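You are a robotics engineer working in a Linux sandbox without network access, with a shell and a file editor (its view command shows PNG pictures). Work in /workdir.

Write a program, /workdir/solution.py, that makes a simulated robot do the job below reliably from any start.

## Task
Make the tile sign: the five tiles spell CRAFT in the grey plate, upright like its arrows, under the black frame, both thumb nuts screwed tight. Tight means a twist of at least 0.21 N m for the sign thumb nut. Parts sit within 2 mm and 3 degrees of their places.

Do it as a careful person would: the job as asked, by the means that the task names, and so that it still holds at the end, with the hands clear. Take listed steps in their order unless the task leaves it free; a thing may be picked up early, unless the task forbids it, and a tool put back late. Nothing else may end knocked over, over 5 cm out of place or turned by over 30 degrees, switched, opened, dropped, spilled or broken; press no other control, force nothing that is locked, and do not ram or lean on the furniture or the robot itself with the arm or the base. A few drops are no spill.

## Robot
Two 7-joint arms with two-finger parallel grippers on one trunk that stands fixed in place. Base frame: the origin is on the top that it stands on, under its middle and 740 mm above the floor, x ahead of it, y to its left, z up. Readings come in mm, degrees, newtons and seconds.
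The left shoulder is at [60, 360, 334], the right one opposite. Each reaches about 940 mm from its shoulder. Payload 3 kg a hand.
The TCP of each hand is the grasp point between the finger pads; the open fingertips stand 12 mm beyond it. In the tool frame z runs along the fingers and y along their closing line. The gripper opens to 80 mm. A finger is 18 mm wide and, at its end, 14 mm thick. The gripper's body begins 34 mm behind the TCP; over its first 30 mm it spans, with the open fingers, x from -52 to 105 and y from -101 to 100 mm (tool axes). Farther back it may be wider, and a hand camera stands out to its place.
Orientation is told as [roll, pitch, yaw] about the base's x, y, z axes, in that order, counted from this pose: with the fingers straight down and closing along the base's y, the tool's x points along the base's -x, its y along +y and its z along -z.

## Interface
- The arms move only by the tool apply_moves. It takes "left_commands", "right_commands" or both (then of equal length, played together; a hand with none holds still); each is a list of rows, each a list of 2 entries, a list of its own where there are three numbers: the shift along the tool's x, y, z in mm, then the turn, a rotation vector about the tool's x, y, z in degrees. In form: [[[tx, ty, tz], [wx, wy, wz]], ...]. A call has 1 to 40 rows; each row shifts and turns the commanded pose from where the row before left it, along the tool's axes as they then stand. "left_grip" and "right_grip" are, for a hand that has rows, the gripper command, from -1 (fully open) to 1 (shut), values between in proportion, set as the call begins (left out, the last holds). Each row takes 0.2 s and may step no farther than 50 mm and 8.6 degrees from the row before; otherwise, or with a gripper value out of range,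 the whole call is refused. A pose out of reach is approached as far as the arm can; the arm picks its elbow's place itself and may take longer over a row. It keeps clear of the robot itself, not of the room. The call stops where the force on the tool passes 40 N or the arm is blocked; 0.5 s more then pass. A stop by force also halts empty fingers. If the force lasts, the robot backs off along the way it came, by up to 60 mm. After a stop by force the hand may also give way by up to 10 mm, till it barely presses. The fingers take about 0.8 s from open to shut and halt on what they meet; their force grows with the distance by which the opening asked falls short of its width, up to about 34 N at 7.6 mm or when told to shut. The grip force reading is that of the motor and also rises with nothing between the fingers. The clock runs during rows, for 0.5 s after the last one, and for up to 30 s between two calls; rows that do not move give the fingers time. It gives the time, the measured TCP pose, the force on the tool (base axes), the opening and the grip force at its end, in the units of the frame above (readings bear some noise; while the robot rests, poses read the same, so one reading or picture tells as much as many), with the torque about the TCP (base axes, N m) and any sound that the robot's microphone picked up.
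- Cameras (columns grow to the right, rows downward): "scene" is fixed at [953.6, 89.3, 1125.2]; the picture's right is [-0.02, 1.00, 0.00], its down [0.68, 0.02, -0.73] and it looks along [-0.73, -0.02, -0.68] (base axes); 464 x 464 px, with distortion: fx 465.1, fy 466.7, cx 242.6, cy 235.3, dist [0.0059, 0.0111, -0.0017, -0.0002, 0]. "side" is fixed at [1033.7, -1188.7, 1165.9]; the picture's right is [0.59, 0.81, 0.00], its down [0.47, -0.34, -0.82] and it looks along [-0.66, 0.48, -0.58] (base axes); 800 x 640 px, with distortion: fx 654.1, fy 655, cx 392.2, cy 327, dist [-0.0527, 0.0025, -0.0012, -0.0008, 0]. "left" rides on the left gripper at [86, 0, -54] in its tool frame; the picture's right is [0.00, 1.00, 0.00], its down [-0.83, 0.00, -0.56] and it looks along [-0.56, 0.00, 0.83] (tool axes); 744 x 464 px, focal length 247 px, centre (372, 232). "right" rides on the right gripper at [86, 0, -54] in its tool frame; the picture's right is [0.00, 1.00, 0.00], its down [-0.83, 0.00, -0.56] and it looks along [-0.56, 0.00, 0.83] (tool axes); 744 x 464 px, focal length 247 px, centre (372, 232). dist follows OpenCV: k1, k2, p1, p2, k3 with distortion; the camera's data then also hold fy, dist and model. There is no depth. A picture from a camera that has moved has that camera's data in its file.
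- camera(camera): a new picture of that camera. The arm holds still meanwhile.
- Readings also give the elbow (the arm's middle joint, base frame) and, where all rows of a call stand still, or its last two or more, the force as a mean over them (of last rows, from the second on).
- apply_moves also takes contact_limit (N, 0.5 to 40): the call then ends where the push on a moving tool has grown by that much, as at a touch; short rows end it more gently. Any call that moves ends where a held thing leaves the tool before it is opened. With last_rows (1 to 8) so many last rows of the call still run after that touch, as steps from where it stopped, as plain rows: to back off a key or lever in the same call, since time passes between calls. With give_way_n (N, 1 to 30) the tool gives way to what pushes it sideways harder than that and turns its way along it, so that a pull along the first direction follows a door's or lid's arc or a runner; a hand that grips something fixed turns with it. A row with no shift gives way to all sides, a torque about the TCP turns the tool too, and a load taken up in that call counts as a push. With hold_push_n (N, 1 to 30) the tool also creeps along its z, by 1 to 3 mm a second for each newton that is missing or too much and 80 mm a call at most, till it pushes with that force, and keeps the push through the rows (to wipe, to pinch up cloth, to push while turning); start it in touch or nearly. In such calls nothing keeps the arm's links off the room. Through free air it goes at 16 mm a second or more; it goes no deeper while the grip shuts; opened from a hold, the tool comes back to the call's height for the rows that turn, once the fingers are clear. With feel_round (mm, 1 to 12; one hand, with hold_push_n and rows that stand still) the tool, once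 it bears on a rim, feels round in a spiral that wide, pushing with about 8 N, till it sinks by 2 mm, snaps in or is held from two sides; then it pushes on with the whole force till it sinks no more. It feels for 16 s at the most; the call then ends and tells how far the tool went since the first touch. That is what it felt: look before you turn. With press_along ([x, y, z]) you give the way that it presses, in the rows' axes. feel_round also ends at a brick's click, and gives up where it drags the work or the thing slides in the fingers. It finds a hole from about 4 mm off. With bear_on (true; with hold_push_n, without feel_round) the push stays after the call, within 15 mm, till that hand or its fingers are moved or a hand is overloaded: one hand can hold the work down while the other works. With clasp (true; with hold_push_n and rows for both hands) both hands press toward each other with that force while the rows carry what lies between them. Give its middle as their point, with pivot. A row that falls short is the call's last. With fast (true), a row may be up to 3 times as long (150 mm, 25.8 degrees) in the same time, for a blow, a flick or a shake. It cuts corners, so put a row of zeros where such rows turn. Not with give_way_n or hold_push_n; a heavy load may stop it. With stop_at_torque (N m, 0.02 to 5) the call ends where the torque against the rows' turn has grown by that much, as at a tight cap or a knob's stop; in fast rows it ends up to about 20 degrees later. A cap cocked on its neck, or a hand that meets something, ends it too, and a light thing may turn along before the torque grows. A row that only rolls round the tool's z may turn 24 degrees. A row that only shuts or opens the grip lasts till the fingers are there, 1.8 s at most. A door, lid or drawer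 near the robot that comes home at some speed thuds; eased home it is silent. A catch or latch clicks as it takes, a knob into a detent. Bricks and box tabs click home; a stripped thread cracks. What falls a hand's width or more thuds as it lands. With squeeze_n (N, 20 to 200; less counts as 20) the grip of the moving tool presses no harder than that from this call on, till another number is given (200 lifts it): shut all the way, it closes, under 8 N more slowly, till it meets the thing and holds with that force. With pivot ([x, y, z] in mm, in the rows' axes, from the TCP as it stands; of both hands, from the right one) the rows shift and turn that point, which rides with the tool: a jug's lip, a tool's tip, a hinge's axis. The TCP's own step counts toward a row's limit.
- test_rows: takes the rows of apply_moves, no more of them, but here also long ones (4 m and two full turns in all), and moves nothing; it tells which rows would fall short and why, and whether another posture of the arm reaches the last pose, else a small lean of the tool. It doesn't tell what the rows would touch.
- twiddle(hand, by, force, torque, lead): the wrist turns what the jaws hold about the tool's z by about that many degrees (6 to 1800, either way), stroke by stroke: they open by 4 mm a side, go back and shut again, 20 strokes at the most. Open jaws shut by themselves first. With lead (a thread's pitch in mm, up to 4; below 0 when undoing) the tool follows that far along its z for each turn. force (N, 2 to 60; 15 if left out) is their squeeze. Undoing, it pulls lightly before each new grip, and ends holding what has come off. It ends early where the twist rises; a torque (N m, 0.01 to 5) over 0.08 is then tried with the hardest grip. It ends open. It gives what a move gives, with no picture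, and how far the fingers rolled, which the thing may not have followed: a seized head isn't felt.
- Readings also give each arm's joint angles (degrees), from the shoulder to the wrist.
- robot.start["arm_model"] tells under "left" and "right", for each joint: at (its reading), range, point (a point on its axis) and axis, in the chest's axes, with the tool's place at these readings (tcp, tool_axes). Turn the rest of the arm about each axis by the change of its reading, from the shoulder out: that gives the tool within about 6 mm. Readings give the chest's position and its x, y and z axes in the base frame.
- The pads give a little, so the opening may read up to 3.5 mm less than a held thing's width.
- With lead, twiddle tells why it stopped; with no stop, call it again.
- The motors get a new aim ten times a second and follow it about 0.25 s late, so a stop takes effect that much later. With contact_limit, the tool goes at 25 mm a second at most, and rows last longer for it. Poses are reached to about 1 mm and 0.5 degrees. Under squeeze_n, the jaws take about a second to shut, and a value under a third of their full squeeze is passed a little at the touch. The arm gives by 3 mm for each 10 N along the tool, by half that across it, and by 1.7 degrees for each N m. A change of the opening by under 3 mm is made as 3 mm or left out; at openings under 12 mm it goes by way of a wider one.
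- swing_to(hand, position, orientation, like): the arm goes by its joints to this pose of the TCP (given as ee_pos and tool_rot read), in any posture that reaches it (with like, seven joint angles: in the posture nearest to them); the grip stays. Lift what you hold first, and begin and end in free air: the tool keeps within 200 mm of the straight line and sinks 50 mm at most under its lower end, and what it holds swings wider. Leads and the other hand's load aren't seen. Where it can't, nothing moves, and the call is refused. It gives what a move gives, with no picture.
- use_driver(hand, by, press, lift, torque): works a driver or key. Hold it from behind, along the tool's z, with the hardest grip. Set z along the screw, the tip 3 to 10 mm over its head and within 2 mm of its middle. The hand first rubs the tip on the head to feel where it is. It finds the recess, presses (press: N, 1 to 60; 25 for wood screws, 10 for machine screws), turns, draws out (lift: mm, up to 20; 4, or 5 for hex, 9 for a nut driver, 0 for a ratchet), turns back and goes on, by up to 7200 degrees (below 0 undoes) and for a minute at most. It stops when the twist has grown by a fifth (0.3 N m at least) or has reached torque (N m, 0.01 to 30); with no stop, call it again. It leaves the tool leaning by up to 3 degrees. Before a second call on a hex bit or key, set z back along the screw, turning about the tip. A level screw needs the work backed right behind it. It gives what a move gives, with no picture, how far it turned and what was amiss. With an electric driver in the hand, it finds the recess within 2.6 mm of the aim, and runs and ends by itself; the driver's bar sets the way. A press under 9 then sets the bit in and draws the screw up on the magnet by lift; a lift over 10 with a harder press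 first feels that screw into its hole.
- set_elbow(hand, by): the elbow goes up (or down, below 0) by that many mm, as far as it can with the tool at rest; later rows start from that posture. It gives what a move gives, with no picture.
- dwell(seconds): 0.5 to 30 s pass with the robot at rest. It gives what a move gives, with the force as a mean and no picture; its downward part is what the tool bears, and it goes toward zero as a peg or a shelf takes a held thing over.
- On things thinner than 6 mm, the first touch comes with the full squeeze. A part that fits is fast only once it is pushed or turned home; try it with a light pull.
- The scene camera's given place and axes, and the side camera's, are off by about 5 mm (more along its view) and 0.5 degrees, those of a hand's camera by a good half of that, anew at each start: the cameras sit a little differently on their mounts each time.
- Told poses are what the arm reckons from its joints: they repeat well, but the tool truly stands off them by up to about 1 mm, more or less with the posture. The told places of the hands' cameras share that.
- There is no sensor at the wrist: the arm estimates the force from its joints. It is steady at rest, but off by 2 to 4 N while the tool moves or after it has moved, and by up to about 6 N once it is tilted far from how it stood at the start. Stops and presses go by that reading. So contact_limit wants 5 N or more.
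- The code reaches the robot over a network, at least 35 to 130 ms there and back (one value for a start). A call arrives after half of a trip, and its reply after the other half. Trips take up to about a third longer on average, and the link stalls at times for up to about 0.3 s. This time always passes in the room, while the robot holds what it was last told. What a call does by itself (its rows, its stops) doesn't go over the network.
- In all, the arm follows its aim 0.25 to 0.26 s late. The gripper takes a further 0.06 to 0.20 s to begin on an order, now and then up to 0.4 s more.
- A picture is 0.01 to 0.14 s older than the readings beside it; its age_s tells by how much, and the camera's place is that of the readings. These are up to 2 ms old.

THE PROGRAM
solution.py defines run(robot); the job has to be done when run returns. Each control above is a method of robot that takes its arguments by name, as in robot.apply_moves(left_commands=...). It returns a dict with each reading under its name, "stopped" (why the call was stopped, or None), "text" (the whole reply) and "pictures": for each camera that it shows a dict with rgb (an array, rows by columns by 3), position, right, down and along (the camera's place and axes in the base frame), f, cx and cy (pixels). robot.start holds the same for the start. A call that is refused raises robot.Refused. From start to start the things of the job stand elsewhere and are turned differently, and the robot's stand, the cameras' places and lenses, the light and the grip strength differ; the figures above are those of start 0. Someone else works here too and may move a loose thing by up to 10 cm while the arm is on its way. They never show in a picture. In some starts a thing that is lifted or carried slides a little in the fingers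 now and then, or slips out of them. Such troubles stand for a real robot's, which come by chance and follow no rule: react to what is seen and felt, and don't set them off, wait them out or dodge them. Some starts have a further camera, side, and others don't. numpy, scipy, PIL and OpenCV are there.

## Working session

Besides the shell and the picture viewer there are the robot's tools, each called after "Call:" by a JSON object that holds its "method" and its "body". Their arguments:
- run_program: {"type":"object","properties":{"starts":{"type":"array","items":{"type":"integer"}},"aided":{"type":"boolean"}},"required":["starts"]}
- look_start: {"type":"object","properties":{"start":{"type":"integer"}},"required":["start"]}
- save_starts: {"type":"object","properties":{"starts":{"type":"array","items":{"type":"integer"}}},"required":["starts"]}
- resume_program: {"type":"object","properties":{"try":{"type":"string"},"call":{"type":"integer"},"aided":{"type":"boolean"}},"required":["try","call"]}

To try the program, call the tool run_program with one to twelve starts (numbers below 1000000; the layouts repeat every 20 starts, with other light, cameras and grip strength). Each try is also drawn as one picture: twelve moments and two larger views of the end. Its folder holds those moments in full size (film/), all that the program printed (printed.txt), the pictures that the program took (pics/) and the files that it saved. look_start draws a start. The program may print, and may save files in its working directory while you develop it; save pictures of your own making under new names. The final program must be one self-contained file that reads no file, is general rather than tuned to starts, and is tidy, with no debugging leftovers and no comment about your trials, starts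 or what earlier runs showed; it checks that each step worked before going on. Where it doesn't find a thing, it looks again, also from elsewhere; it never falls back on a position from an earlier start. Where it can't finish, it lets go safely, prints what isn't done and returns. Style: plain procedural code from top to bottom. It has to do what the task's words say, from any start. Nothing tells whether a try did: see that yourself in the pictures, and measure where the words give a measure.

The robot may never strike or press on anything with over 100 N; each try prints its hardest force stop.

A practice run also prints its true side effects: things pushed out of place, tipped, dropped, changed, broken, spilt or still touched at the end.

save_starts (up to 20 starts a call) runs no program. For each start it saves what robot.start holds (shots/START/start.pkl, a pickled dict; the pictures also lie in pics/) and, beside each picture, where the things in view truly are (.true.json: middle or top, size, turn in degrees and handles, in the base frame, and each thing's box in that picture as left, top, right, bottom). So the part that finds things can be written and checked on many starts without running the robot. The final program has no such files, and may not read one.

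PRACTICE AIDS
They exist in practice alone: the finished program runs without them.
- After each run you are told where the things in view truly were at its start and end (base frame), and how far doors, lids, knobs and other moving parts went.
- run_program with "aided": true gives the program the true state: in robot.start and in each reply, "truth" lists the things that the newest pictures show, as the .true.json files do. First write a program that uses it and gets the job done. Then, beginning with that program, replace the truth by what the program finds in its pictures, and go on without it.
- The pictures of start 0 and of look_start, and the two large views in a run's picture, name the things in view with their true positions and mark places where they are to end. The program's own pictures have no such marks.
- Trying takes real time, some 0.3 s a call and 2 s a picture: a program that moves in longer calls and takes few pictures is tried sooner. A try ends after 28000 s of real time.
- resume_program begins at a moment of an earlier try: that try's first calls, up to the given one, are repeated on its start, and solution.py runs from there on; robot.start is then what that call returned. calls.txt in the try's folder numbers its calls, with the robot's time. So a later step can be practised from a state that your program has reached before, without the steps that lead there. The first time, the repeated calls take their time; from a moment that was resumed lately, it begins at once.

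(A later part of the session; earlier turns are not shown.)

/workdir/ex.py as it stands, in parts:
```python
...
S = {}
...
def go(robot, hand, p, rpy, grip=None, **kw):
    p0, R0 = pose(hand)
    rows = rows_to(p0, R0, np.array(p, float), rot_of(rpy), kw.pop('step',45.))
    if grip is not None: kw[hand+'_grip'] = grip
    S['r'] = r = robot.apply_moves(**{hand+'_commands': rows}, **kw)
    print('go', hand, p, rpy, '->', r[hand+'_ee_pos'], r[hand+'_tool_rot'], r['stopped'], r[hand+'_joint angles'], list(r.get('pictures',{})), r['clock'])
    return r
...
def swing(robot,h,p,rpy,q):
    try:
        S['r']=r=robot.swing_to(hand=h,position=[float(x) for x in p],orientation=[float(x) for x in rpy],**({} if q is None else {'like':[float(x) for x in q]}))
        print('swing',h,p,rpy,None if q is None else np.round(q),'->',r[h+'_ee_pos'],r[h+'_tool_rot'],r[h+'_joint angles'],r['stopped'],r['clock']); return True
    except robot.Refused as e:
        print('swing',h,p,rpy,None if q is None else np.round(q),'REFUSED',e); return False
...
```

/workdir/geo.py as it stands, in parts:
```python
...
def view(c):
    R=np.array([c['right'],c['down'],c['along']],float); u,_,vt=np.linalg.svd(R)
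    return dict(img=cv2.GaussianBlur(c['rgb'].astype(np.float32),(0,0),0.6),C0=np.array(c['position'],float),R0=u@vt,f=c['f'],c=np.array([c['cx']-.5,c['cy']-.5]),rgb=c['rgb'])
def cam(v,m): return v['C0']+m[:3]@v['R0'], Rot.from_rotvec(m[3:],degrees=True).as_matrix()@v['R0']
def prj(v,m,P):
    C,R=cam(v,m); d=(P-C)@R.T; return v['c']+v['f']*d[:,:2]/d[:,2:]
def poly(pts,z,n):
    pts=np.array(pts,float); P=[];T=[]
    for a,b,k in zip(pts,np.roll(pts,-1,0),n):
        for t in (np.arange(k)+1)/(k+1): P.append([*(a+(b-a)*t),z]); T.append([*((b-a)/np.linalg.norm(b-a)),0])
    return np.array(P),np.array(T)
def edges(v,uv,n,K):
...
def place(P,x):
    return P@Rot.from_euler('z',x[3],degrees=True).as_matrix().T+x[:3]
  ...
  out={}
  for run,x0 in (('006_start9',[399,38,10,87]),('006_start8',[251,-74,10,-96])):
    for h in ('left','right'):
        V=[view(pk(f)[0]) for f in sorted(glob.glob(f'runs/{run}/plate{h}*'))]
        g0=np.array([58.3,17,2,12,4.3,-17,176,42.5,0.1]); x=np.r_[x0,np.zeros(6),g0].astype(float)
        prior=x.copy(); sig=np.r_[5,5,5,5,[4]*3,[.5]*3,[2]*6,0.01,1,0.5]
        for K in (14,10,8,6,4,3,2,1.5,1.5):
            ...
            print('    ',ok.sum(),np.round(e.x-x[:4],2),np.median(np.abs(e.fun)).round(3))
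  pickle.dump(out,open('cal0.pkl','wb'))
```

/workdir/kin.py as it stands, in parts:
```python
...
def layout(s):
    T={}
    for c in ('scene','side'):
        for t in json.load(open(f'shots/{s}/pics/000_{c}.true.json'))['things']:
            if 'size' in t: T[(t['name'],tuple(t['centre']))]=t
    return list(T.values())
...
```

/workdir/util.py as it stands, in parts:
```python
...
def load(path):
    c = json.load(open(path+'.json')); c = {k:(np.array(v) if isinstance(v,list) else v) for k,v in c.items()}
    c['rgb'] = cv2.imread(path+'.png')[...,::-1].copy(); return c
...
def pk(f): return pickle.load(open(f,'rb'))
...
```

```bash
cd /workdir; sed -i 's/sig=np.r_\[5,5,5,5,/sig=np.r_[5,5,0.001,5,/; s/\[58.3,17,2,12,4.3,-17,176,42.5,0.1\]/[58,16.7,1.6,11.8,4.25,-17,175.8,42.1,0.8]/; s/\[399,38,10,87\]/[399,38,9.2,87]/; s/\[251,-74,10,-96\]/[251,-74,9.2,-96]/' geo.py; python3 -c "
import numpy as np; np.set_printoptions(suppress=True,linewidth=200)
exec(open('geo.py').read())" | grep -v '^   '
cat > geo2.py <<'EOF'
from geo import *
np.set_printoptions(suppress=True,linewidth=200)
cal=pk('cal0.pkl')
def box(hl,hw,th,n,C,x,inner=False):
    P,T=poly([[-hl,-hw],[hl,-hw],[hl,hw],[-hl,hw]],0,n); O=T[:,[1,0,2]]*[1,-1,0]*(-1 if inner else 1)
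    vis=((C-place(P,x))*(place(O,x)-x[:3])).sum(1)>0
    return P,T,vis
def fit(V,m,x,model,sig,Ks=(8,6,4,3,2,1.5,1.5)):
    prior=x.copy()
    for K in Ks:
        obs=[]; x1=x.copy()
        for v in V:
            P,T=model(x,cam(v,m)[0],x1)
            uv=prj(v,m,place(P,x)); t=prj(v,m,place(P+T,x))-uv; t/=np.linalg.norm(t,axis=1)[:,None]; n=t[:,::-1]*[1,-1]
            off,ok=edges(v,uv,n,K); obs.append((ok,uv+off[:,None]*n,n))
        res=lambda x:np.concatenate([((prj(v,m,place(model(x,cam(v,m)[0],x1)[0],x))-q)*n).sum(1)[ok] for v,(ok,q,n) in zip(V,obs)]+[(x-prior)/sig*0.3])
        s=least_squares(res,x,loss='cauchy',f_scale=K/4,max_nfev=15); x=s.x
    return x,np.median(np.abs(s.fun))
def tile(x,C,x1):
    P,T,vis=box(x[4],x[4],x[5],[14]*4,C,x1); P[vis,2]-=x[5]; return P,T
def frame(x,C,x1):
    P,T,vis=box(x[4],x[5],6,[50,14,50,14],C,x1); P[vis,2]-=x[10]
    Q,U,vis=box(x[6],x[7],6,[40,8,40,8],C,x1,True); Q[vis,2]-=x[10]
    a=np.arange(16)*np.pi/8; c=np.c_[np.cos(a),np.sin(a),0*a]; t=np.c_[-np.sin(a),np.cos(a),0*a]
    return np.vstack([P,Q,c*x[9]+[x[8],0,0],c*x[9]-[x[8],0,0]]),np.vstack([T,U,t,t])
def rect2(v,m,x,w,s):
    u,vv=np.meshgrid((np.arange(int(w*s))+.5)/s-w/2, w/2-(np.arange(int(w*s))+.5)/s)
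    uv=prj(v,m,place(np.c_[u.ravel(),vv.ravel(),0*u.ravel()],x)).reshape(*u.shape,2).astype(np.float32)
    return cv2.remap(v['rgb'],uv[...,0],uv[...,1],cv2.INTER_CUBIC)
rows=[]; G={}
for run in ('006_start9','006_start8'):
    row=[]
    for col in ('red','yellow','green','blue','purple'):
        fs=sorted(glob.glob(f'runs/{run}/{col}*')); h='left' if 'left' in fs[0] else 'right'; m=cal[run,h][4:10]
        t=[t for t in pk(fs[0])[2] if t['name'].startswith(col)][0]; V=[view(pk(f)[0]) for f in fs]
        x,e=fit(V,m,np.r_[t['centre'][:2],25,t['yaw'],27,10.],tile,np.r_[3,3,3,3,1,1])
        print(run,col,t['centre'],t['yaw'],np.round(x,2),e.round(3))
        im=np.mean([rect2(v,m,x,60,6) for v in V],0).astype(np.uint8); row.append(im); G.setdefault(col,[]).append(im)
    rows.append(np.hstack(row))
    for h in ('left','right'):
        fs=sorted(glob.glob(f'runs/{run}/frame{h}*')); m=cal[run,h][4:10]
        t=[t for t in pk(fs[0])[2] if t['name']=='sign frame'][0]; V=[view(pk(f)[0]) for f in fs]
        x,e=fit(V,m,np.r_[t['centre'][:2],26,t['yaw'],176,42.5,140.5,24,160,3.7,6],frame,np.r_[3,3,3,3,[1]*7])
        print(run,'frame',h,t['centre'],t['yaw'],np.round(x,2),e.round(3))
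pickle.dump(G,open('glyphs.pkl','wb'))
cv2.imwrite('v/a.png',np.vstack(rows)[...,::-1])
EOF
python3 geo2.py
```

```text
006_start9 left [399.9   37.63   9.2   87.18  -1.93  -1.6    3.82  -0.36   0.18  -0.06  57.97  16.74   1.64  11.83   4.27 -16.92 175.8   42.15   0.96] med 0.192
006_start9 right [399.67  37.6    9.2   87.2   -2.24   1.76  -1.22   0.1   -0.05  -0.22  57.94  16.68   1.68  11.75   4.25 -16.85 175.49  42.1    0.88] med 0.193
006_start8 left [252.79 -74.64   9.2  -95.6    3.66  -0.61   4.55  -0.01  -0.16   0.17  58.04  16.36   1.51  11.65   4.14 -17.02 175.81  42.09   0.6 ] med 0.188
006_start8 right [251.66 -74.45   9.2  -95.74   0.36  -1.48   4.3    0.2    0.04  -0.1   57.99  16.6    1.44  11.9    4.29 -17.12 175.64  42.05   0.73] med 0.152
006_start9 red [288.0, 308.0, 20.0] -10.0 [287.96 307.73  23.56  -9.78  26.66   9.87] 0.177
006_start9 yellow [352.0, -231.0, 20.0] 116.0 [ 351.8  -231.57   23.8   116.12   26.74    9.42] 0.109
006_start9 green [310.0, -352.0, 20.0] -154.0 [ 310.36 -351.77   23.98 -153.89   26.62    9.45] 0.192
006_start9 blue [303.0, 397.0, 20.0] 80.0 [303.37 396.37  23.9   80.31  26.71   9.77] 0.144
006_start9 purple [271.0, -271.0, 20.0] 116.0 [ 270.95 -270.92   23.95  116.02   26.69    9.47] 0.204
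006_start9 frame left [274.0, 44.0, 23.0] 89.0 [275.18  43.43  24.89  89.2  175.72  42.23 140.21  24.27 160.05   3.53   0.22] 0.214
006_start9 frame right [274.0, 44.0, 23.0] 89.0 [274.99  43.28  24.9   89.19 175.59  42.18 139.82  24.18 159.91   3.45   0.22] 0.279
006_start8 red [365.0, -341.0, 20.0] 179.0 [ 365.28 -341.03   23.45  178.75   26.55    9.72] 0.181
006_start8 yellow [303.0, 180.0, 20.0] -81.0 [304.68 179.34  23.68 -80.59  26.82   9.72] 0.183
006_start8 green [378.0, 283.0, 20.0] 9.0 [378.51 282.74  23.25   9.37  26.57   9.75] 0.181
006_start8 blue [363.0, -431.0, 20.0] -91.0 [ 363.52 -430.59   23.83  -91.29   26.67    9.98] 0.256
006_start8 purple [392.0, 194.0, 20.0] -81.0 [393.46 194.12  23.38 -80.59  26.77   9.59] 0.2
006_start8 frame left [408.0, -77.0, 23.0] -83.0 [409.63 -77.16  24.47 -83.04 175.85  42.31 140.1   24.1  160.16   3.37   5.26] 0.21
006_start8 frame right [408.0, -77.0, 23.0] -83.0 [408.25 -77.36  24.38 -83.21 175.89  42.4  140.37  24.12 160.28   3.62   5.57] 0.228
```

View /workdir/v/a.png

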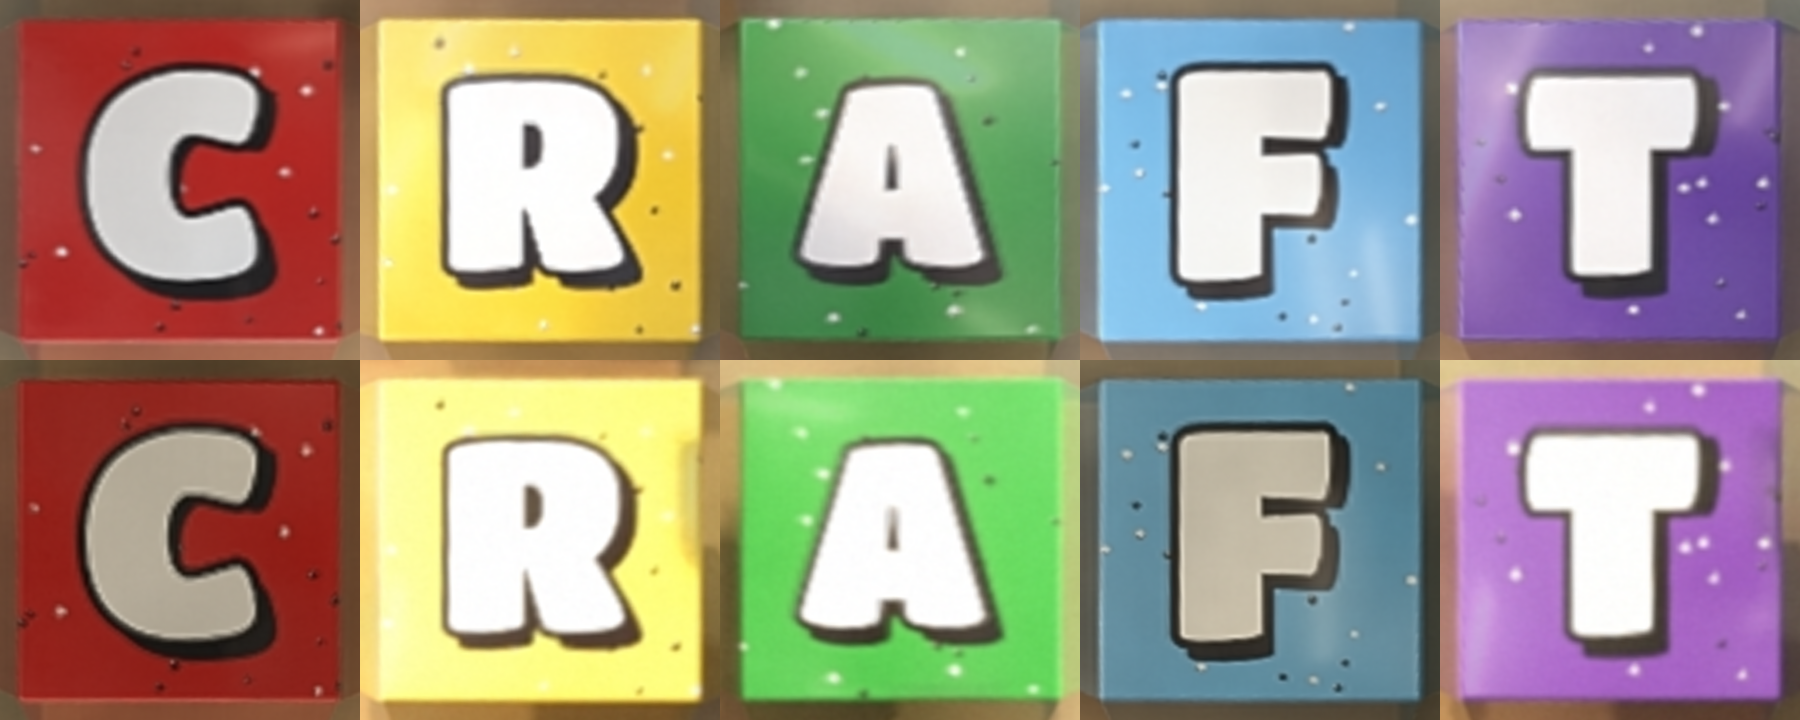

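```bash
cd /workdir; cat > gl.py <<'EOF'
from util import *
G=pk('glyphs.pkl'); out=[]
for col,L in zip(('red','yellow','green','blue','purple'),'CRAFT'):
    im=G[col][0 if L in 'CRAT' else 1].astype(np.float32)
    big=cv2.resize(im,None,fx=2,fy=2,interpolation=cv2.INTER_CUBIC); g=big.min(2)
    hi=cv2.dilate(cv2.GaussianBlur(g,(0,0),3),np.ones((41,41)))
    m=(g>0.5*(hi+45)).astype(np.uint8)&(hi>130)
    n,lab,st,_=cv2.connectedComponentsWithStats(m.astype(np.uint8)); k=lab[360,{'C':260,'R':220,'A':300,'F':260,'T':360}[L]]
    cs,_=cv2.findContours((lab==k).astype(np.uint8),cv2.RETR_EXTERNAL,cv2.CHAIN_APPROX_NONE)
    c=max(cs,key=len)[:,0].astype(float); a=cv2.approxPolyDP(c.astype(np.int32)[:,None],3.6,True)[:,0]
    idx=[int(np.argmin(np.abs(c-p).sum(1))) for p in a]
    # least-squares vertices so that chords do not lie inside the curve
    A=np.zeros((len(c),len(a)))
    for j in range(len(a)):
        i0,i1=idx[j],idx[(j+1)%len(a)]; ii=np.arange(i0,i1 if i1>i0 else i1+len(c))%len(c)
        d=a[(j+1)%len(a)]-a[j]; t=np.clip((c[ii]-a[j])@d/(d@d),0,1); A[ii,j]=1-t; A[ii,(j+1)%len(a)]=t
    a=np.linalg.lstsq(A,c,rcond=None)[0]
    P=np.c_[(a[:,0]+.5)/12-30,30-(a[:,1]+.5)/12]
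    area=0.5*np.sum(P[:,0]*np.roll(P[:,1],-1)-P[:,1]*np.roll(P[:,0],-1))
    if area<0: P=P[::-1]
    print(f'    "{L}": ['+', '.join(f'({x:.1f}, {y:.1f})' for x,y in P)+'],')
    v=np.clip(big,0,255).astype(np.uint8); cv2.polylines(v,[np.round(a).astype(np.int32)],True,(255,0,255),2); out.append(cv2.resize(v,None,fx=.45,fy=.45,interpolation=cv2.INTER_AREA))
cv2.imwrite('v/a.png',np.hstack(out)[...,::-1])
EOF
python3 gl.py
```

```text
    "C": [(-6.4, 16.4), (-9.9, 14.2), (-12.0, 12.4), (-14.8, 6.9), (-15.3, 4.4), (-15.4, -2.4), (-14.7, -6.2), (-13.4, -9.6), (-11.9, -11.7), (-9.1, -14.3), (-4.1, -16.3), (0.6, -16.6), (5.2, -16.5), (10.9, -15.2), (12.1, -14.0), (12.7, -12.4), (12.7, -9.6), (11.4, -5.6), (10.2, -4.6), (9.0, -4.6), (2.7, -6.4), (1.1, -6.4), (-0.1, -5.8), (-1.7, -2.8), (-1.9, 2.5), (-0.9, 5.9), (1.1, 7.5), (3.4, 7.5), (9.2, 6.2), (11.1, 6.7), (12.0, 8.6), (12.9, 11.9), (12.5, 15.4), (9.8, 17.3), (5.2, 18.1), (-0.8, 18.0)],
    "R": [(-15.0, 15.3), (-15.3, 13.4), (-15.1, -14.3), (-13.9, -15.0), (-12.0, -15.3), (-3.4, -14.5), (-2.8, -13.3), (-2.9, -5.6), (-2.5, -5.2), (-2.0, -6.0), (0.4, -13.7), (1.1, -14.8), (6.9, -15.3), (10.9, -14.8), (13.4, -13.9), (13.9, -12.8), (13.6, -11.1), (9.3, -3.2), (9.3, -2.8), (11.9, 0.6), (12.6, 2.6), (13.0, 5.5), (12.8, 10.3), (10.8, 13.8), (6.5, 16.0), (1.0, 16.5), (-11.9, 16.3)],
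    "A": [(5.0, 15.7), (-3.4, 15.8), (-6.9, 15.2), (-8.7, 14.4), (-16.7, -12.1), (-15.9, -13.2), (-14.1, -13.8), (-11.1, -14.4), (-4.7, -14.0), (-3.7, -13.1), (-3.4, -10.3), (-2.1, -9.7), (0.4, -9.8), (1.0, -12.9), (2.4, -13.9), (10.5, -14.5), (12.6, -13.8), (13.9, -13.0), (13.3, -10.1), (6.0, 14.4)],
    "F": [(11.1, 17.9), (-9.6, 17.9), (-12.3, 17.4), (-13.4, 15.9), (-13.3, -12.7), (-13.1, -16.3), (-10.4, -16.8), (-5.9, -16.7), (0.3, -15.8), (0.3, -5.7), (8.5, -5.8), (9.4, -5.1), (10.3, -2.0), (10.3, 2.1), (9.8, 4.0), (8.3, 4.3), (0.8, 3.9), (0.2, 4.3), (0.2, 7.0), (0.8, 7.2), (10.5, 6.7), (11.1, 7.5), (11.6, 11.1), (11.5, 16.4)],
    "T": [(-14.1, 17.3), (-14.9, 16.5), (-15.6, 13.8), (-15.8, 8.5), (-15.1, 5.6), (-13.9, 4.9), (-8.6, 5.0), (-8.0, 4.5), (-8.0, -15.0), (-7.0, -15.8), (0.7, -15.8), (4.6, -15.1), (5.2, -14.5), (5.1, 4.6), (5.7, 5.1), (10.6, 5.1), (11.9, 5.9), (13.0, 11.5), (12.5, 16.7), (11.6, 17.2)],
```

View /workdir/v/a.png

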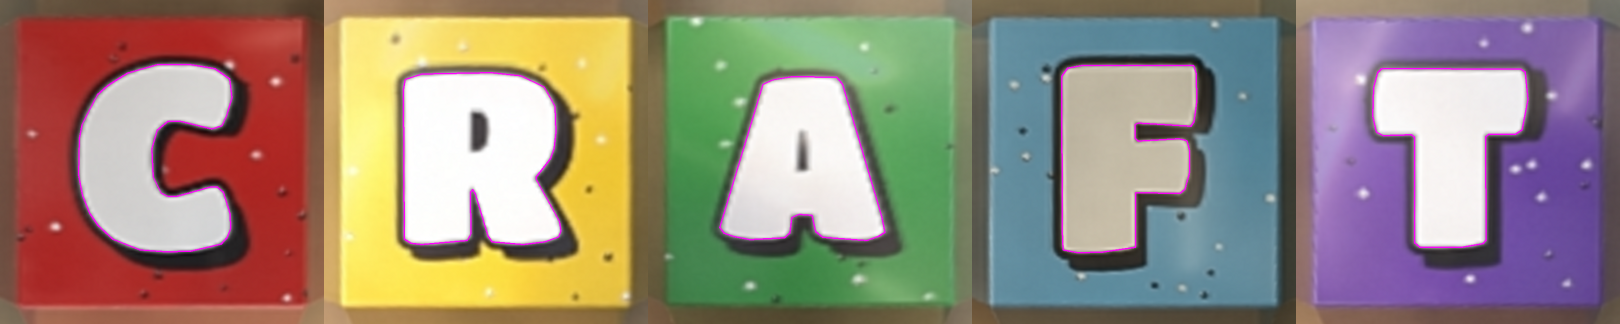

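```bash
cd /workdir; python3 gl.py > letters.txt; cat > mk_letters.py <<'EOF'
import textwrap
out=[]
for l in open('letters.txt'):
    l=l.strip().replace(', (','@(').replace(', ',',#').replace('@',', ').replace(': [',':#[')
    out.append(textwrap.fill(l,112,initial_indent='    ',subsequent_indent='          ').replace('#',' '))
print('\n'.join(out))
EOF
{ cat <<'EOF'
"""Makes the tile sign: five letter tiles into the plate, the frame over them, two thumb nuts tight.

Things are found by matching their edges in the pictures of the hand cameras. Lengths are in mm, angles in
degrees, and a pose is a 4 x 4 matrix in the base frame. A part's origin is the middle of its top face.
"""
import cv2
import numpy as np
from scipy.spatial.transform import Rotation

# ---------------------------------------------------------------- the parts

WORD = "CRAFT"
PITCH = 58.0
PLATE_TOP = 10.5
TILE_HALF, TILE_THICK = 26.7, 10.0
FRAME_THICK, RAIL_MIDDLE, RAIL_WIDTH = 6.0, 33.2, 18.2
STUD_AT, STUD_TOP = 160.0, 39.0
NUT_RADIUS, NUT_DISC, NUT_HEIGHT = 14.7, 10.0, 15.0
ARROW = [(0, 16.7), (-11.8, 1.6), (-4.25, 1.6), (-4.25, -17), (4.25, -17), (4.25, 1.6), (11.8, 1.6)]
LETTERS = {
EOF
python3 mk_letters.py; echo "}"; } > p0.py
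cat > p1.py <<'EOF'


# ---------------------------------------------------------------- poses

def turn(axis, degrees):
    return Rotation.from_euler(axis, degrees, degrees=True).as_matrix()


def pose_of(position=(0, 0, 0), axes=np.eye(3)):
    pose = np.eye(4)
    pose[:3, :3], pose[:3, 3] = axes, position
    return pose


def shifted(pose, by):
    return pose_of(pose[:3, 3] + by, pose[:3, :3])


def at_height(pose, z):
    return shifted(pose, (0, 0, z - pose[2, 3]))


def carry(pose, points):
    return np.asarray(points, float) @ pose[:3, :3].T + pose[:3, 3]


def yaw_of(pose):
    return np.degrees(np.arctan2(pose[1, 0] - pose[0, 1], pose[0, 0] + pose[1, 1]))


def tilt_of(pose):
    return np.degrees(np.arccos(np.clip(pose[2, 2], -1, 1)))


def levelled(pose):
    return pose_of(pose[:3, 3], turn("z", yaw_of(pose)))


def angle_between(a, b):
    return np.degrees(Rotation.from_matrix(a[:3, :3].T @ b[:3, :3]).magnitude())


def apart(a, b):
    """Distance between two poses as seen from above."""
    return np.linalg.norm(a[:2, 3] - b[:2, 3])


# ---------------------------------------------------------------- edge models

def outline(corners, spacing, z=0.0, wall=0.0, bright=0):
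    """Samples of a polygon that has its material on the left. A row holds the point, the tangent, the height
    of the wall under the edge, and whether the material is the brighter side (1), the darker (-1) or either."""
    corners = np.array(corners, float)
    sides = np.roll(corners, -1, 0) - corners
    lengths = np.linalg.norm(sides, axis=1)
    ends = np.cumsum(lengths)
    count = int(round(ends[-1] / spacing))
    along = (np.arange(count) + 0.5) * ends[-1] / count
    side = np.searchsorted(ends, along)
    tangents = sides[side] / lengths[side, None]
    points = corners[side] + tangents * (along - ends[side] + lengths[side])[:, None]
    ones = np.ones((count, 1))
    return np.hstack([points, z * ones, tangents, 0 * ones, wall * ones, bright * ones])


def rectangle(half_x, half_y):
    return np.array([(-half_x, -half_y), (half_x, -half_y), (half_x, half_y), (-half_x, half_y)])


def circle(radius, x=0.0):
    angles = np.linspace(0, 2 * np.pi, 48, endpoint=False)
    return np.column_stack([x + radius * np.cos(angles), radius * np.sin(angles)])


def block(half_x, half_y, height):
    return np.array([(x, y, z) for x, y in rectangle(half_x, half_y) for z in (0, -height)])


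def pocket(letter):
    """Where a tile belongs, in the plate's frame."""
    return pose_of(((WORD.index(letter) - 2) * PITCH, 0, TILE_THICK))


def tile_edges(letter):
    return np.vstack([outline(LETTERS[letter], 2.0, bright=1),
                      outline(rectangle(TILE_HALF, TILE_HALF), 4.45, wall=9.7)])


def plate_edges(filled=""):
    parts = [outline(rectangle(175.7, 42.1), 5.0, z=-0.8)]
    for letter in WORD:
        middle = pocket(letter)[:2, 3]
        if letter in filled:
            parts.append(outline(LETTERS[letter] + middle, 6.0, z=TILE_THICK, bright=1))
        else:
            parts.append(outline(ARROW + middle, 2.5, bright=-1))
    return np.vstack(parts)


def frame_edges():
    return np.vstack([outline(rectangle(175.8, 42.3), 5.0, wall=5.6),
                      outline(rectangle(140.1, 24.15)[::-1], 5.0, wall=5.6)]
                     + [outline(circle(3.5, x)[::-1], 2.0) for x in (-STUD_AT, STUD_AT)])


def nut_edges():
    return np.vstack([outline(circle(NUT_RADIUS), 2.0, wall=NUT_DISC), outline(circle(3.2)[::-1], 1.2, bright=1)])


# ---------------------------------------------------------------- pictures

def make_view(picture, tool, opening, mount):
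    """A picture with its camera, corrected by mount (shift and turn in the camera's axes)."""
    left, _, right = np.linalg.svd(np.array([picture["right"], picture["down"], picture["along"]], float))
    view = {"image": cv2.GaussianBlur(np.asarray(picture["rgb"], np.float32), (0, 0), 0.6),
            "told": (np.array(picture["position"], float), left @ right), "mount": np.array(mount, float),
            "f": picture["f"], "centre": np.array([picture["cx"], picture["cy"]]) - 0.5, "tool": tool}
    view["free"] = np.zeros(view["image"].shape[:2], np.uint8)
    view["free"][4:-64, 4:-4] = 1
    margin = 1.0 if np.any(mount) else 5.0
    for side in (-1, 1):
        finger = [(x, side * (opening / 2 + y), z) for x in (-10 - margin, 10 + margin)
                  for y, z in ((-1 - margin, 12 + margin), (17 + margin, 12 + margin), (-1 - margin, -34), (34, -34))]
        view = hiding(view, carry(tool, finger))
    return view


def camera_of(view, mount=None):
    mount = view["mount"] if mount is None else mount
    position, axes = view["told"]
    return position + mount[:3] @ axes, Rotation.from_rotvec(mount[3:], degrees=True).as_matrix() @ axes


def project(view, points, mount=None):
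    position, axes = camera_of(view, mount)
    local = (points - position) @ axes.T
    return view["centre"] + view["f"] * local[..., :2] / np.maximum(local[..., 2:], 1.0)


def hiding(view, corners):
    """The view without the part of the picture that a convex body covers."""
    free = view["free"].copy()
    hull = cv2.convexHull(np.round(np.clip(project(view, corners), -5000, 5000)).astype(np.int32))
    cv2.fillConvexPoly(free, hull, 0)
    return dict(view, free=free)


def sample(image, pixels, how=cv2.INTER_LINEAR):
    pixels = np.clip(pixels, -1000, 2000).astype(np.float32)
    return cv2.remap(image, pixels[..., 0], pixels[..., 1], how)


def from_above(view, centre, radius, cell):
    """The level plane through centre as seen from above: its points, their colours and which of them are in view."""
    steps = np.arange(-round(radius / cell), round(radius / cell) + 1) * cell
    points = np.stack(np.broadcast_arrays(centre[0] + steps[None], centre[1] + steps[:, None], centre[2]), -1)
    pixels = project(view, points)
    return points, sample(view["image"], pixels), sample(view["free"], pixels, cv2.INTER_NEAREST)


def peaks(score, spacing, count):
    """Row and column of the highest local maxima."""
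    tops = np.argwhere((score >= cv2.dilate(score, np.ones((spacing, spacing), np.uint8))) & (score > 0))
    return [tuple(top) for top in tops[np.argsort(-score[tuple(tops.T)])[:count]]]


def sightings(view, edges, turns, centre, radius, cell, count):
    """Rough poses at which the picture's edges run like the model's, the likeliest first."""
    half = int(np.abs(np.linalg.norm(edges[:, :2], axis=1)).max() / cell) + 4
    points, colours, free = from_above(view, centre, (round(radius / cell) + half) * cell, cell / 2)
    colours = np.log(colours + 25)
    gx, gy = (cv2.Sobel(colours, cv2.CV_32F, *order, scale=0.25 / cell) for order in ((1, 0), (0, 1)))
    field = np.dstack([(gx * gx - gy * gy).sum(2), 2 * (gx * gy).sum(2)])
    field *= (cv2.erode(free, np.ones((3, 3), np.uint8)) / ((gx * gx + gy * gy).sum(2) + 0.006))[..., None]
    field = np.ascontiguousarray(cv2.GaussianBlur(field, (0, 0), 1.5)[::2, ::2])
    points = points[::2, ::2][half:-half, half:-half]
    eye = camera_of(view)[0] - centre
    scores = []
    for axes in turns:
        ends = np.stack([edges[:, :3], edges[:, :3] + edges[:, 3:6]]) @ axes.T
        ends = eye[:2] + (ends[..., :2] - eye[:2]) * eye[2] / (eye[2] - ends[..., 2:])
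        angles = 2 * np.arctan2(*(ends[1] - ends[0]).T[::-1])
        cells = np.clip(np.round(ends[0] / cell).astype(int) + half, 0, 2 * half)
        template = np.zeros((2 * half + 1, 2 * half + 1, 2), np.float32)
        np.add.at(template, (cells[:, 1], cells[:, 0]), -np.column_stack([np.cos(angles), np.sin(angles)]))
        scores.append(cv2.matchTemplate(field, template, cv2.TM_CCORR))
    scores = np.array(scores)
    return [pose_of(points[top], turns[np.argmax(scores[(slice(None),) + top])])
            for top in peaks(scores.max(0), 7, count)]


def find_edges(view, edges, pose, reach):
    """Looks for each visible edge sample within reach pixels of where the pose puts it."""
    points, tangents = carry(pose, edges[:, :3]), edges[:, 3:6] @ pose[:3, :3].T
    outward = np.cross(tangents, pose[:3, 2])
    pixels = project(view, points)
    run = project(view, points + tangents) - pixels
    run /= np.linalg.norm(run, axis=1, keepdims=True) + 1e-9
    normals = run[:, ::-1] * (-1, 1)
    feet = edges.copy()
    feet[:, 2] -= edges[:, 6]
    foot_pixels = project(view, carry(pose, feet[:, :3]))
    facing = (edges[:, 6] > 0) & (((camera_of(view)[0] - points) * outward).sum(1) > 0)
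    tall = facing & (np.abs(((foot_pixels - pixels) * normals).sum(1)) > 3.5)
    plain = ~facing
    rows = np.vstack([edges[plain], feet[tall], edges[tall]])
    pixels = np.vstack([pixels[plain], foot_pixels[tall], pixels[tall]])
    normals = np.vstack([normals[plain], normals[tall], normals[tall]])
    sure = np.arange(len(rows)) < plain.sum() + tall.sum()
    shown = sample(view["free"], pixels[None], cv2.INTER_NEAREST)[0] > 0
    rows, pixels, normals, sure = rows[shown], pixels[shown], normals[shown], sure[shown]
    if not len(rows):
        return rows, pixels, normals, sure, sure, np.zeros(0)
    steps = np.arange(-reach - 1, reach + 1.1, 0.5)
    profile = sum(sample(view["image"], (pixels + aside * normals[:, ::-1] * (-1, 1))[:, None]
                         + steps[:, None] * normals[:, None], cv2.INTER_CUBIC) for aside in (-1, 0, 1)) / 3
    change = profile[:, :-2] - profile[:, 2:]
    strength = np.where(rows[:, 7:] == 0, np.linalg.norm(change, axis=2) / 1.73, rows[:, 7:] * change.mean(2))
    steps = steps[2:-2]
    crest = (strength[:, 1:-1] >= strength[:, :-2]) & (strength[:, 1:-1] >= strength[:, 2:])
    best = np.argmax(crest * strength[:, 1:-1] / (1 + 0.5 * (steps / reach) ** 2), 1)
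    index = np.arange(len(rows))
    before, top, after = (strength[index, best + k] for k in (0, 1, 2))
    offsets = steps[best] + 0.25 * np.clip((before - after) / (before - 2 * top + after - 1e-6), -2, 2)
    found = crest[index, best] & (top > 1.5 + 0.025 * profile.mean((1, 2)))
    return rows, pixels + offsets[:, None] * normals, normals, found, sure, offsets


def fit(edges, pose, views, slack, reaches=(5, 3, 2, 1.5, 1.5), mount_slack=(0,) * 6):
    """Fits a pose, and with mount_slack also the camera's mount, to the edges in the views.
    slack: how far the pose may be off along and about x, y and z. Returns the pose, the mount, the share of
    the visible samples that lie on an edge, and the number of those samples per sample of the model."""
    spread = np.concatenate([slack, mount_slack, [0.4]])
    loose = np.flatnonzero(spread)
    values = np.zeros(13)

    def moved(x):
        return pose_of(pose[:3, 3] + x[:3], Rotation.from_rotvec(x[3:6], degrees=True).as_matrix() @ pose[:3, :3])

    def seen_with(x):
        return [dict(view, mount=view["mount"] + x[6:12]) for view in views]

    def misses(x):
        now = moved(x)
        return np.concatenate([(((project(view, carry(now, rows[:, :3])) - hits) * normals).sum(1)
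                                + x[12] * rows[:, 7])[found]
                               for view, (rows, hits, normals, found, _, _) in zip(seen_with(x), matches)])

    for reach in reaches:
        matches = [find_edges(view, edges, moved(values), reach) for view in seen_with(values)]
        miss = misses(values)
        if len(miss) < 12:
            return pose, views[0]["mount"], 0.0, 0.0
        slopes = np.column_stack([misses(values + 0.01 * np.eye(13)[k]) - miss for k in loose]) / 0.01
        step = np.zeros(len(loose))
        for scale in (1.0, 0.5, 0.3, 0.25):
            weights = 1 / (1 + ((miss + slopes @ step) / (scale * reach)) ** 2) ** 2 / (0.4 * reach) ** 2
            step = -np.linalg.solve((slopes.T * weights) @ slopes + np.diag(spread[loose] ** -2.0),
                                    slopes.T @ (weights * miss) + values[loose] / spread[loose] ** 2)
        values[loose] += step
    matches = [find_edges(view, edges, moved(values), 2.5) for view in seen_with(values)]
    on_edge = np.concatenate([(found & (np.abs(offsets - values[12] * rows[:, 7]) < 0.8))[sure]
                              for rows, _, _, found, sure, offsets in matches])
    share = on_edge.mean() if len(on_edge) else 0.0
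    return moved(values), views[0]["mount"] + values[6:12], share, on_edge.sum() / len(edges)


def brass_spots(view, centre, radius, count):
    """Places whose colour stands out as brass does."""
    points, colours, free = from_above(view, centre, radius + 40, 2.0)
    red, green, blue = np.moveaxis(np.log(colours + 12), 2, 0)
    brass = np.clip(np.minimum(2 * green - red - blue, 6 * (red - green) + 0.6), 0, 0.9) * free
    around = cv2.morphologyEx(cv2.GaussianBlur(brass, (0, 0), 1.5), cv2.MORPH_TOPHAT, np.ones((21, 21), np.uint8))
    score = cv2.GaussianBlur(around, (0, 0), 4) - cv2.GaussianBlur(around, (0, 0), 12) - 0.03
    return [points[20:-20, 20:-20][top] for top in peaks(score[20:-20, 20:-20], 15, count)]
EOF
cat > t1.py <<'EOF'
exec(open('p0.py').read()+open('p1.py').read())
import pickle,glob,time,sys
np.set_printoptions(suppress=True,linewidth=200,precision=2)
DOWN=np.diag([-1.,1,-1])
cal=pickle.load(open('cal0.pkl','rb'))
def ld(f,run,calib=True):
    p,r,t=pickle.load(open(f,'rb')); h='left' if 'left' in f else 'right'
    m=cal[run,h][4:10]+[0,0.6,-0.9,0,0,0]
    return make_view(p,pose_of(r[h+'_ee_pos'],turn('xyz',r[h+'_tool_rot'])@DOWN),r[h+'_gripper_width'],m*calib),t
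from kin import layout
COL=dict(zip('CRAFT',('red','yellow','green','blue','purple')))
if __name__=='__main__':
  for run,s in (('006_start9',9),('006_start8',8)):
    L=layout(s)
    for f in sorted(glob.glob(f'runs/{run}/over*'))[::3]+sorted(glob.glob(f'runs/{run}/over*'))[1::4]:
        v,_=ld(f,run,False); print(f); t0=time.time()
        for name,e,turns,z,cell in [(COL[l],tile_edges(l),[turn('z',a) for a in range(0,360,10)],25,2.0) for l in WORD]+[('sign plate',plate_edges(),[turn('z',a) for a in np.arange(0,360,2)],10.5,3.),('sign frame',frame_edges(),[turn('z',a) for a in np.arange(0,180,2)],26,3.)]:
            T=[t for t in L if t['name'].startswith(name)][0]
            out=[]
            for p in sightings(v,e,turns,np.array([330,0,z]) if cell==3 else np.array([330,np.sign(T['centre'][1])*300,z]),260,cell,4):
                q,_,sh,n=fit(e,p,[v],(8,8,8,1,1,8),(3,2,1.5,1.5))
                out.append(f"{'*' if np.hypot(*(q[:2,3]-T['centre'][:2]))<20 and abs((yaw_of(q)-T['yaw']+90)%(180 if 'frame' in name else 360)-90)<8 else ' '}{sh:.2f}/{n:.2f}")
            print('  ',name.ljust(10),' '.join(out))
        for T in L:
            if 'nut' in T['name']: print('   nut',[int(np.hypot(*(p[:2]-T['centre'][:2]))) for p in brass_spots(v,np.array([330,np.sign(T['centre'][1])*300,20]),260,6)])
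        print(time.time()-t0)
EOF
python3 t1.py
```

```text
runs/006_start9/overleft_01.pkl
   red        *0.99/0.90  0.63/0.63  0.45/0.45  0.41/0.41
   yellow     *0.99/0.89  0.65/0.58  0.56/0.50  0.38/0.28
   green       0.70/0.62  0.10/0.08  0.35/0.31  0.14/0.13
   blue       *0.99/0.99  0.60/0.54  0.34/0.30  0.46/0.46
   purple      0.55/0.49  0.25/0.25  0.21/0.18  0.31/0.27
   sign plate *0.99/0.99  0.75/0.75  0.77/0.77  0.58/0.58
   sign frame *0.97/0.59  0.71/0.43 *0.65/0.41  0.64/0.42
   nut [175, 273, 302, 336, 371, 37]
   nut [5, 241, 225, 269, 157, 108]
3.938588857650757
runs/006_start9/overleft_04.pkl
   red        *0.96/0.90  0.31/0.28  0.42/0.33  0.44/0.39
   yellow      0.50/0.39  0.23/0.20  0.43/0.28  0.53/0.42
   green      *0.97/0.75  0.47/0.36  0.59/0.38  0.46/0.35
   blue        0.56/0.52  0.45/0.39  0.22/0.22  0.52/0.41
   purple     *0.93/0.59  0.64/0.47  0.32/0.28  0.38/0.29
   sign plate *1.00/1.00  0.77/0.77  0.78/0.78  0.58/0.58
   sign frame *0.98/0.40  0.85/0.33  0.78/0.33  0.71/0.29
   nut [8, 159, 70, 341, 284]
   nut [4, 145, 285, 104, 245, 185]
3.728165864944458
runs/006_start9/overright_32.pkl
   red        
   yellow     *1.00/0.79  0.73/0.58  0.66/0.52  0.47/0.37
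   green      *0.97/0.75  0.72/0.55  0.46/0.35  0.57/0.44
   blue       
   purple     *1.00/0.77  0.57/0.44  0.55/0.42  0.39/0.30
   sign plate *1.00/0.37  0.65/0.36  0.41/0.36  0.49/0.35
   sign frame *1.00/0.20  0.49/0.12  0.33/0.14  0.38/0.15
   nut [163, 175, 12, 127, 143, 90]
   nut []
3.5348572731018066
runs/006_start9/overleft_02.pkl
   red        *1.00/0.79  0.63/0.50  0.44/0.35  0.35/0.28
   yellow      0.46/0.41 *0.99/0.82  0.65/0.63  0.21/0.18
   green       0.43/0.38  0.56/0.56  0.31/0.27  0.54/0.47
   blue       *0.98/0.77  0.65/0.51  0.54/0.43  0.70/0.56
   purple      0.36/0.36 *0.92/0.92  0.31/0.27  0.55/0.48
   sign plate *1.00/1.00  0.78/0.78  0.77/0.77  0.57/0.57
   sign frame *0.96/0.51  0.74/0.39  0.79/0.42  0.67/0.35
   nut [167, 111, 319, 330, 124]
   nut [3, 244, 286, 233, 99, 195]
3.5961549282073975
runs/006_start9/overright_31.pkl
   red        *0.97/0.67  0.63/0.50  0.38/0.34  0.29/0.26
   yellow     *1.00/0.79  0.71/0.56  0.67/0.53  0.43/0.34
   green      *0.99/0.76  0.73/0.56  0.54/0.42  0.41/0.31
   blue        0.35/0.30  0.43/0.38  0.19/0.17  0.51/0.46
   purple     *1.00/0.77  0.60/0.46  0.51/0.40  0.22/0.18
   sign plate *0.99/0.98  0.76/0.76  0.82/0.75  0.61/0.61
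   sign frame *0.98/0.55  0.69/0.38  0.66/0.35  0.71/0.40
   nut [160, 7, 123, 139, 173, 351]
   nut [321, 350, 179, 140, 258, 198]
3.4928336143493652
runs/006_start8/overleft_01.pkl
   red        *1.00/0.31  0.24/0.15  0.32/0.17  0.17/0.17
   yellow     *0.99/0.89  0.69/0.54  0.45/0.40  0.51/0.46
   green      *1.00/0.77  0.51/0.45  0.70/0.62  0.29/0.25
   blue        0.18/0.17  0.43/0.38  0.35/0.31  0.28/0.21
   purple     *0.97/0.86  0.54/0.42  0.50/0.44  0.54/0.48
   sign plate *0.94/0.79  0.72/0.64  0.88/0.60  0.57/0.53
   sign frame *0.96/0.54 *0.69/0.38  0.75/0.40  0.65/0.37
   nut [3, 141, 143, 128, 230, 407]
   nut [122, 219, 129]
3.5362536907196045
runs/006_start8/overleft_04.pkl
   red        *0.91/0.82  0.82/0.73  0.32/0.29  0.28/0.25
   yellow     *1.00/0.79  0.64/0.57  0.54/0.43  0.64/0.51
   green      *0.99/0.87  0.65/0.50  0.66/0.50  0.32/0.28
   blue        0.74/0.66 *0.99/0.89  0.33/0.30  0.48/0.43
   purple     *0.99/0.76  0.48/0.42  0.44/0.34  0.41/0.32
   sign plate  0.48/0.48  0.52/0.52  0.45/0.45  0.49/0.49
   sign frame *0.90/0.48  0.76/0.40  0.71/0.38  0.63/0.33
   nut [4, 132, 89, 139, 101, 223]
   nut [5, 96, 206, 205, 340, 97]
3.5956616401672363
runs/006_start8/overright_35.pkl
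   red        *1.00/0.79  0.73/0.65  0.66/0.66  0.44/0.35
   yellow     
   green      
   blue       *1.00/0.90  0.67/0.53  0.58/0.52 *0.56/0.56
   purple     
   sign plate *0.92/0.62  0.73/0.61  0.57/0.55  0.84/0.42
   sign frame *0.98/0.37  0.76/0.31  0.87/0.28  0.64/0.30
   nut []
   nut [3, 79, 153, 200, 147, 351]
3.5254969596862793
runs/006_start8/overleft_02.pkl
   red         0.35/0.30  0.28/0.25  0.41/0.37  0.38/0.34
   yellow      0.73/0.65 *0.97/0.76  0.52/0.41  0.51/0.46
   green      *0.99/0.87  0.63/0.49  0.70/0.53  0.41/0.36
   blue        0.41/0.36  0.27/0.24  0.13/0.06  0.16/0.14
   purple     *1.00/0.77  0.51/0.45  0.41/0.32  0.36/0.32
   sign plate *0.91/0.91  0.72/0.72  0.73/0.73  0.58/0.57
   sign frame *0.88/0.39  0.75/0.37  0.67/0.36  0.92/0.35
   nut [4, 129, 137, 223, 119, 224]
   nut [206, 249, 292, 352, 292]
3.559370517730713
runs/006_start8/overright_34.pkl
   red        *1.00/0.79  0.67/0.53  0.48/0.38  0.36/0.29
   yellow     *0.99/0.89  0.12/0.11  0.75/0.68  0.17/0.15
   green       0.79/0.70  0.51/0.43  0.24/0.21  0.24/0.21
   blue       *0.99/0.78  0.64/0.50  0.43/0.34  0.65/0.51
   purple     *0.94/0.75  0.65/0.58  0.32/0.28  0.63/0.56
   sign plate *0.98/0.98  0.74/0.74  0.74/0.74  0.59/0.59
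   sign frame *0.95/0.53  0.72/0.39 *0.78/0.44  0.59/0.31
   nut [10, 140, 95, 194, 106, 259]
   nut [3, 83, 193, 345, 145, 342]
3.6270790100097656
```

```bash
cd /workdir; cp ex.py solution.py; cat >> solution.py <<'EOF'
def show(r,h,tag): print(tag,r[h+'_ee_pos'],r[h+'_tool_rot'],'F',r[h+'_ft_force'],'M',r[h+'_moment'],'w',r[h+'_gripper_width'],r[h+'_gripper_force'],r['stopped'],r['clock'])
def mv(robot,h,rows,tag,**kw):
    S['r']=r=robot.apply_moves(**{h+'_commands':rows},**kw); show(r,h,tag); return r
Z=[[0,0,0],[0,0,0]]
def run(robot):
    S['r']=robot.start; h='left'
    swing(robot,'right',[430,-420,540],[0,0,0],[0,-20,0,110,0,90,0])
    go(robot,h,[520,100,110],[0,0,0])
    for i in range(2): mv(robot,h,[Z],'zero')
    for i in range(4): mv(robot,h,[[[0.3,0,0],[0,0,0]]],'x.3')
    for i in range(3): mv(robot,h,[[[0,1,0],[0,0,0]]],'y1')
    for i in range(4): mv(robot,h,[[[0,0,0],[0,0,0.2]]],'rz.2')
    for i in range(2): mv(robot,h,[[[0,-40,0],[0,0,0]]]*2,'y-80');
    mv(robot,h,[Z],'zero')
    for i in range(2): mv(robot,h,[[[0,40,0],[0,0,0]]]*2+[Z]*2,'y80+zeros');
    mv(robot,h,[Z],'g0',left_grip=0.0); robot.camera(camera=h)
    mv(robot,h,[Z],'g-.6',left_grip=-0.6)
    go(robot,h,[520,100,25],[0,0,0]); show(S['r'],h,'')
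    r=mv(robot,h,[[[0,0,2],[0,0,0]]]*10,'touch',contact_limit=5); print(r['text'])
    mv(robot,h,[Z]*3,'zero')
    mv(robot,h,[[[0,0,-10],[0,0,0]]],'up10')
    mv(robot,h,[[[0,0,5],[0,0,0]]]*3,'touch',contact_limit=8)
    go(robot,h,[520,100,110],[0,0,0])
    go(robot,h,[378,283,110],[0,0,9]); go(robot,h,[378,283,60],[0,0,9]); go(robot,h,[378,283,29],[0,0,9],contact_limit=6); robot.camera(camera=h)
    mv(robot,h,[Z],'shut',left_grip=1); robot.camera(camera=h)
    go(robot,h,[378,283,110],[0,0,9]); robot.camera(camera=h);robot.camera(camera='side')
    go(robot,h,[251.7,-74.5,110],[0,0,-95.7]); robot.camera(camera=h)
    go(robot,h,[251.7,-74.5,50],[0,0,-95.7]); go(robot,h,[251.7,-74.5,35],[0,0,-95.7]);robot.camera(camera=h)
    go(robot,h,[251.7,-74.5,20],[0,0,-95.7],contact_limit=6,step=2); show(S['r'],h,''); robot.camera(camera=h)
    mv(robot,h,[Z],'open',left_grip=-0.6)
    go(robot,h,[251.7,-74.5,70],[0,0,-95.7]); r=robot.camera(camera=h); print([t for t in r['truth'] if 'green' in t['name']])
EOF
```

```text
(no output)
```

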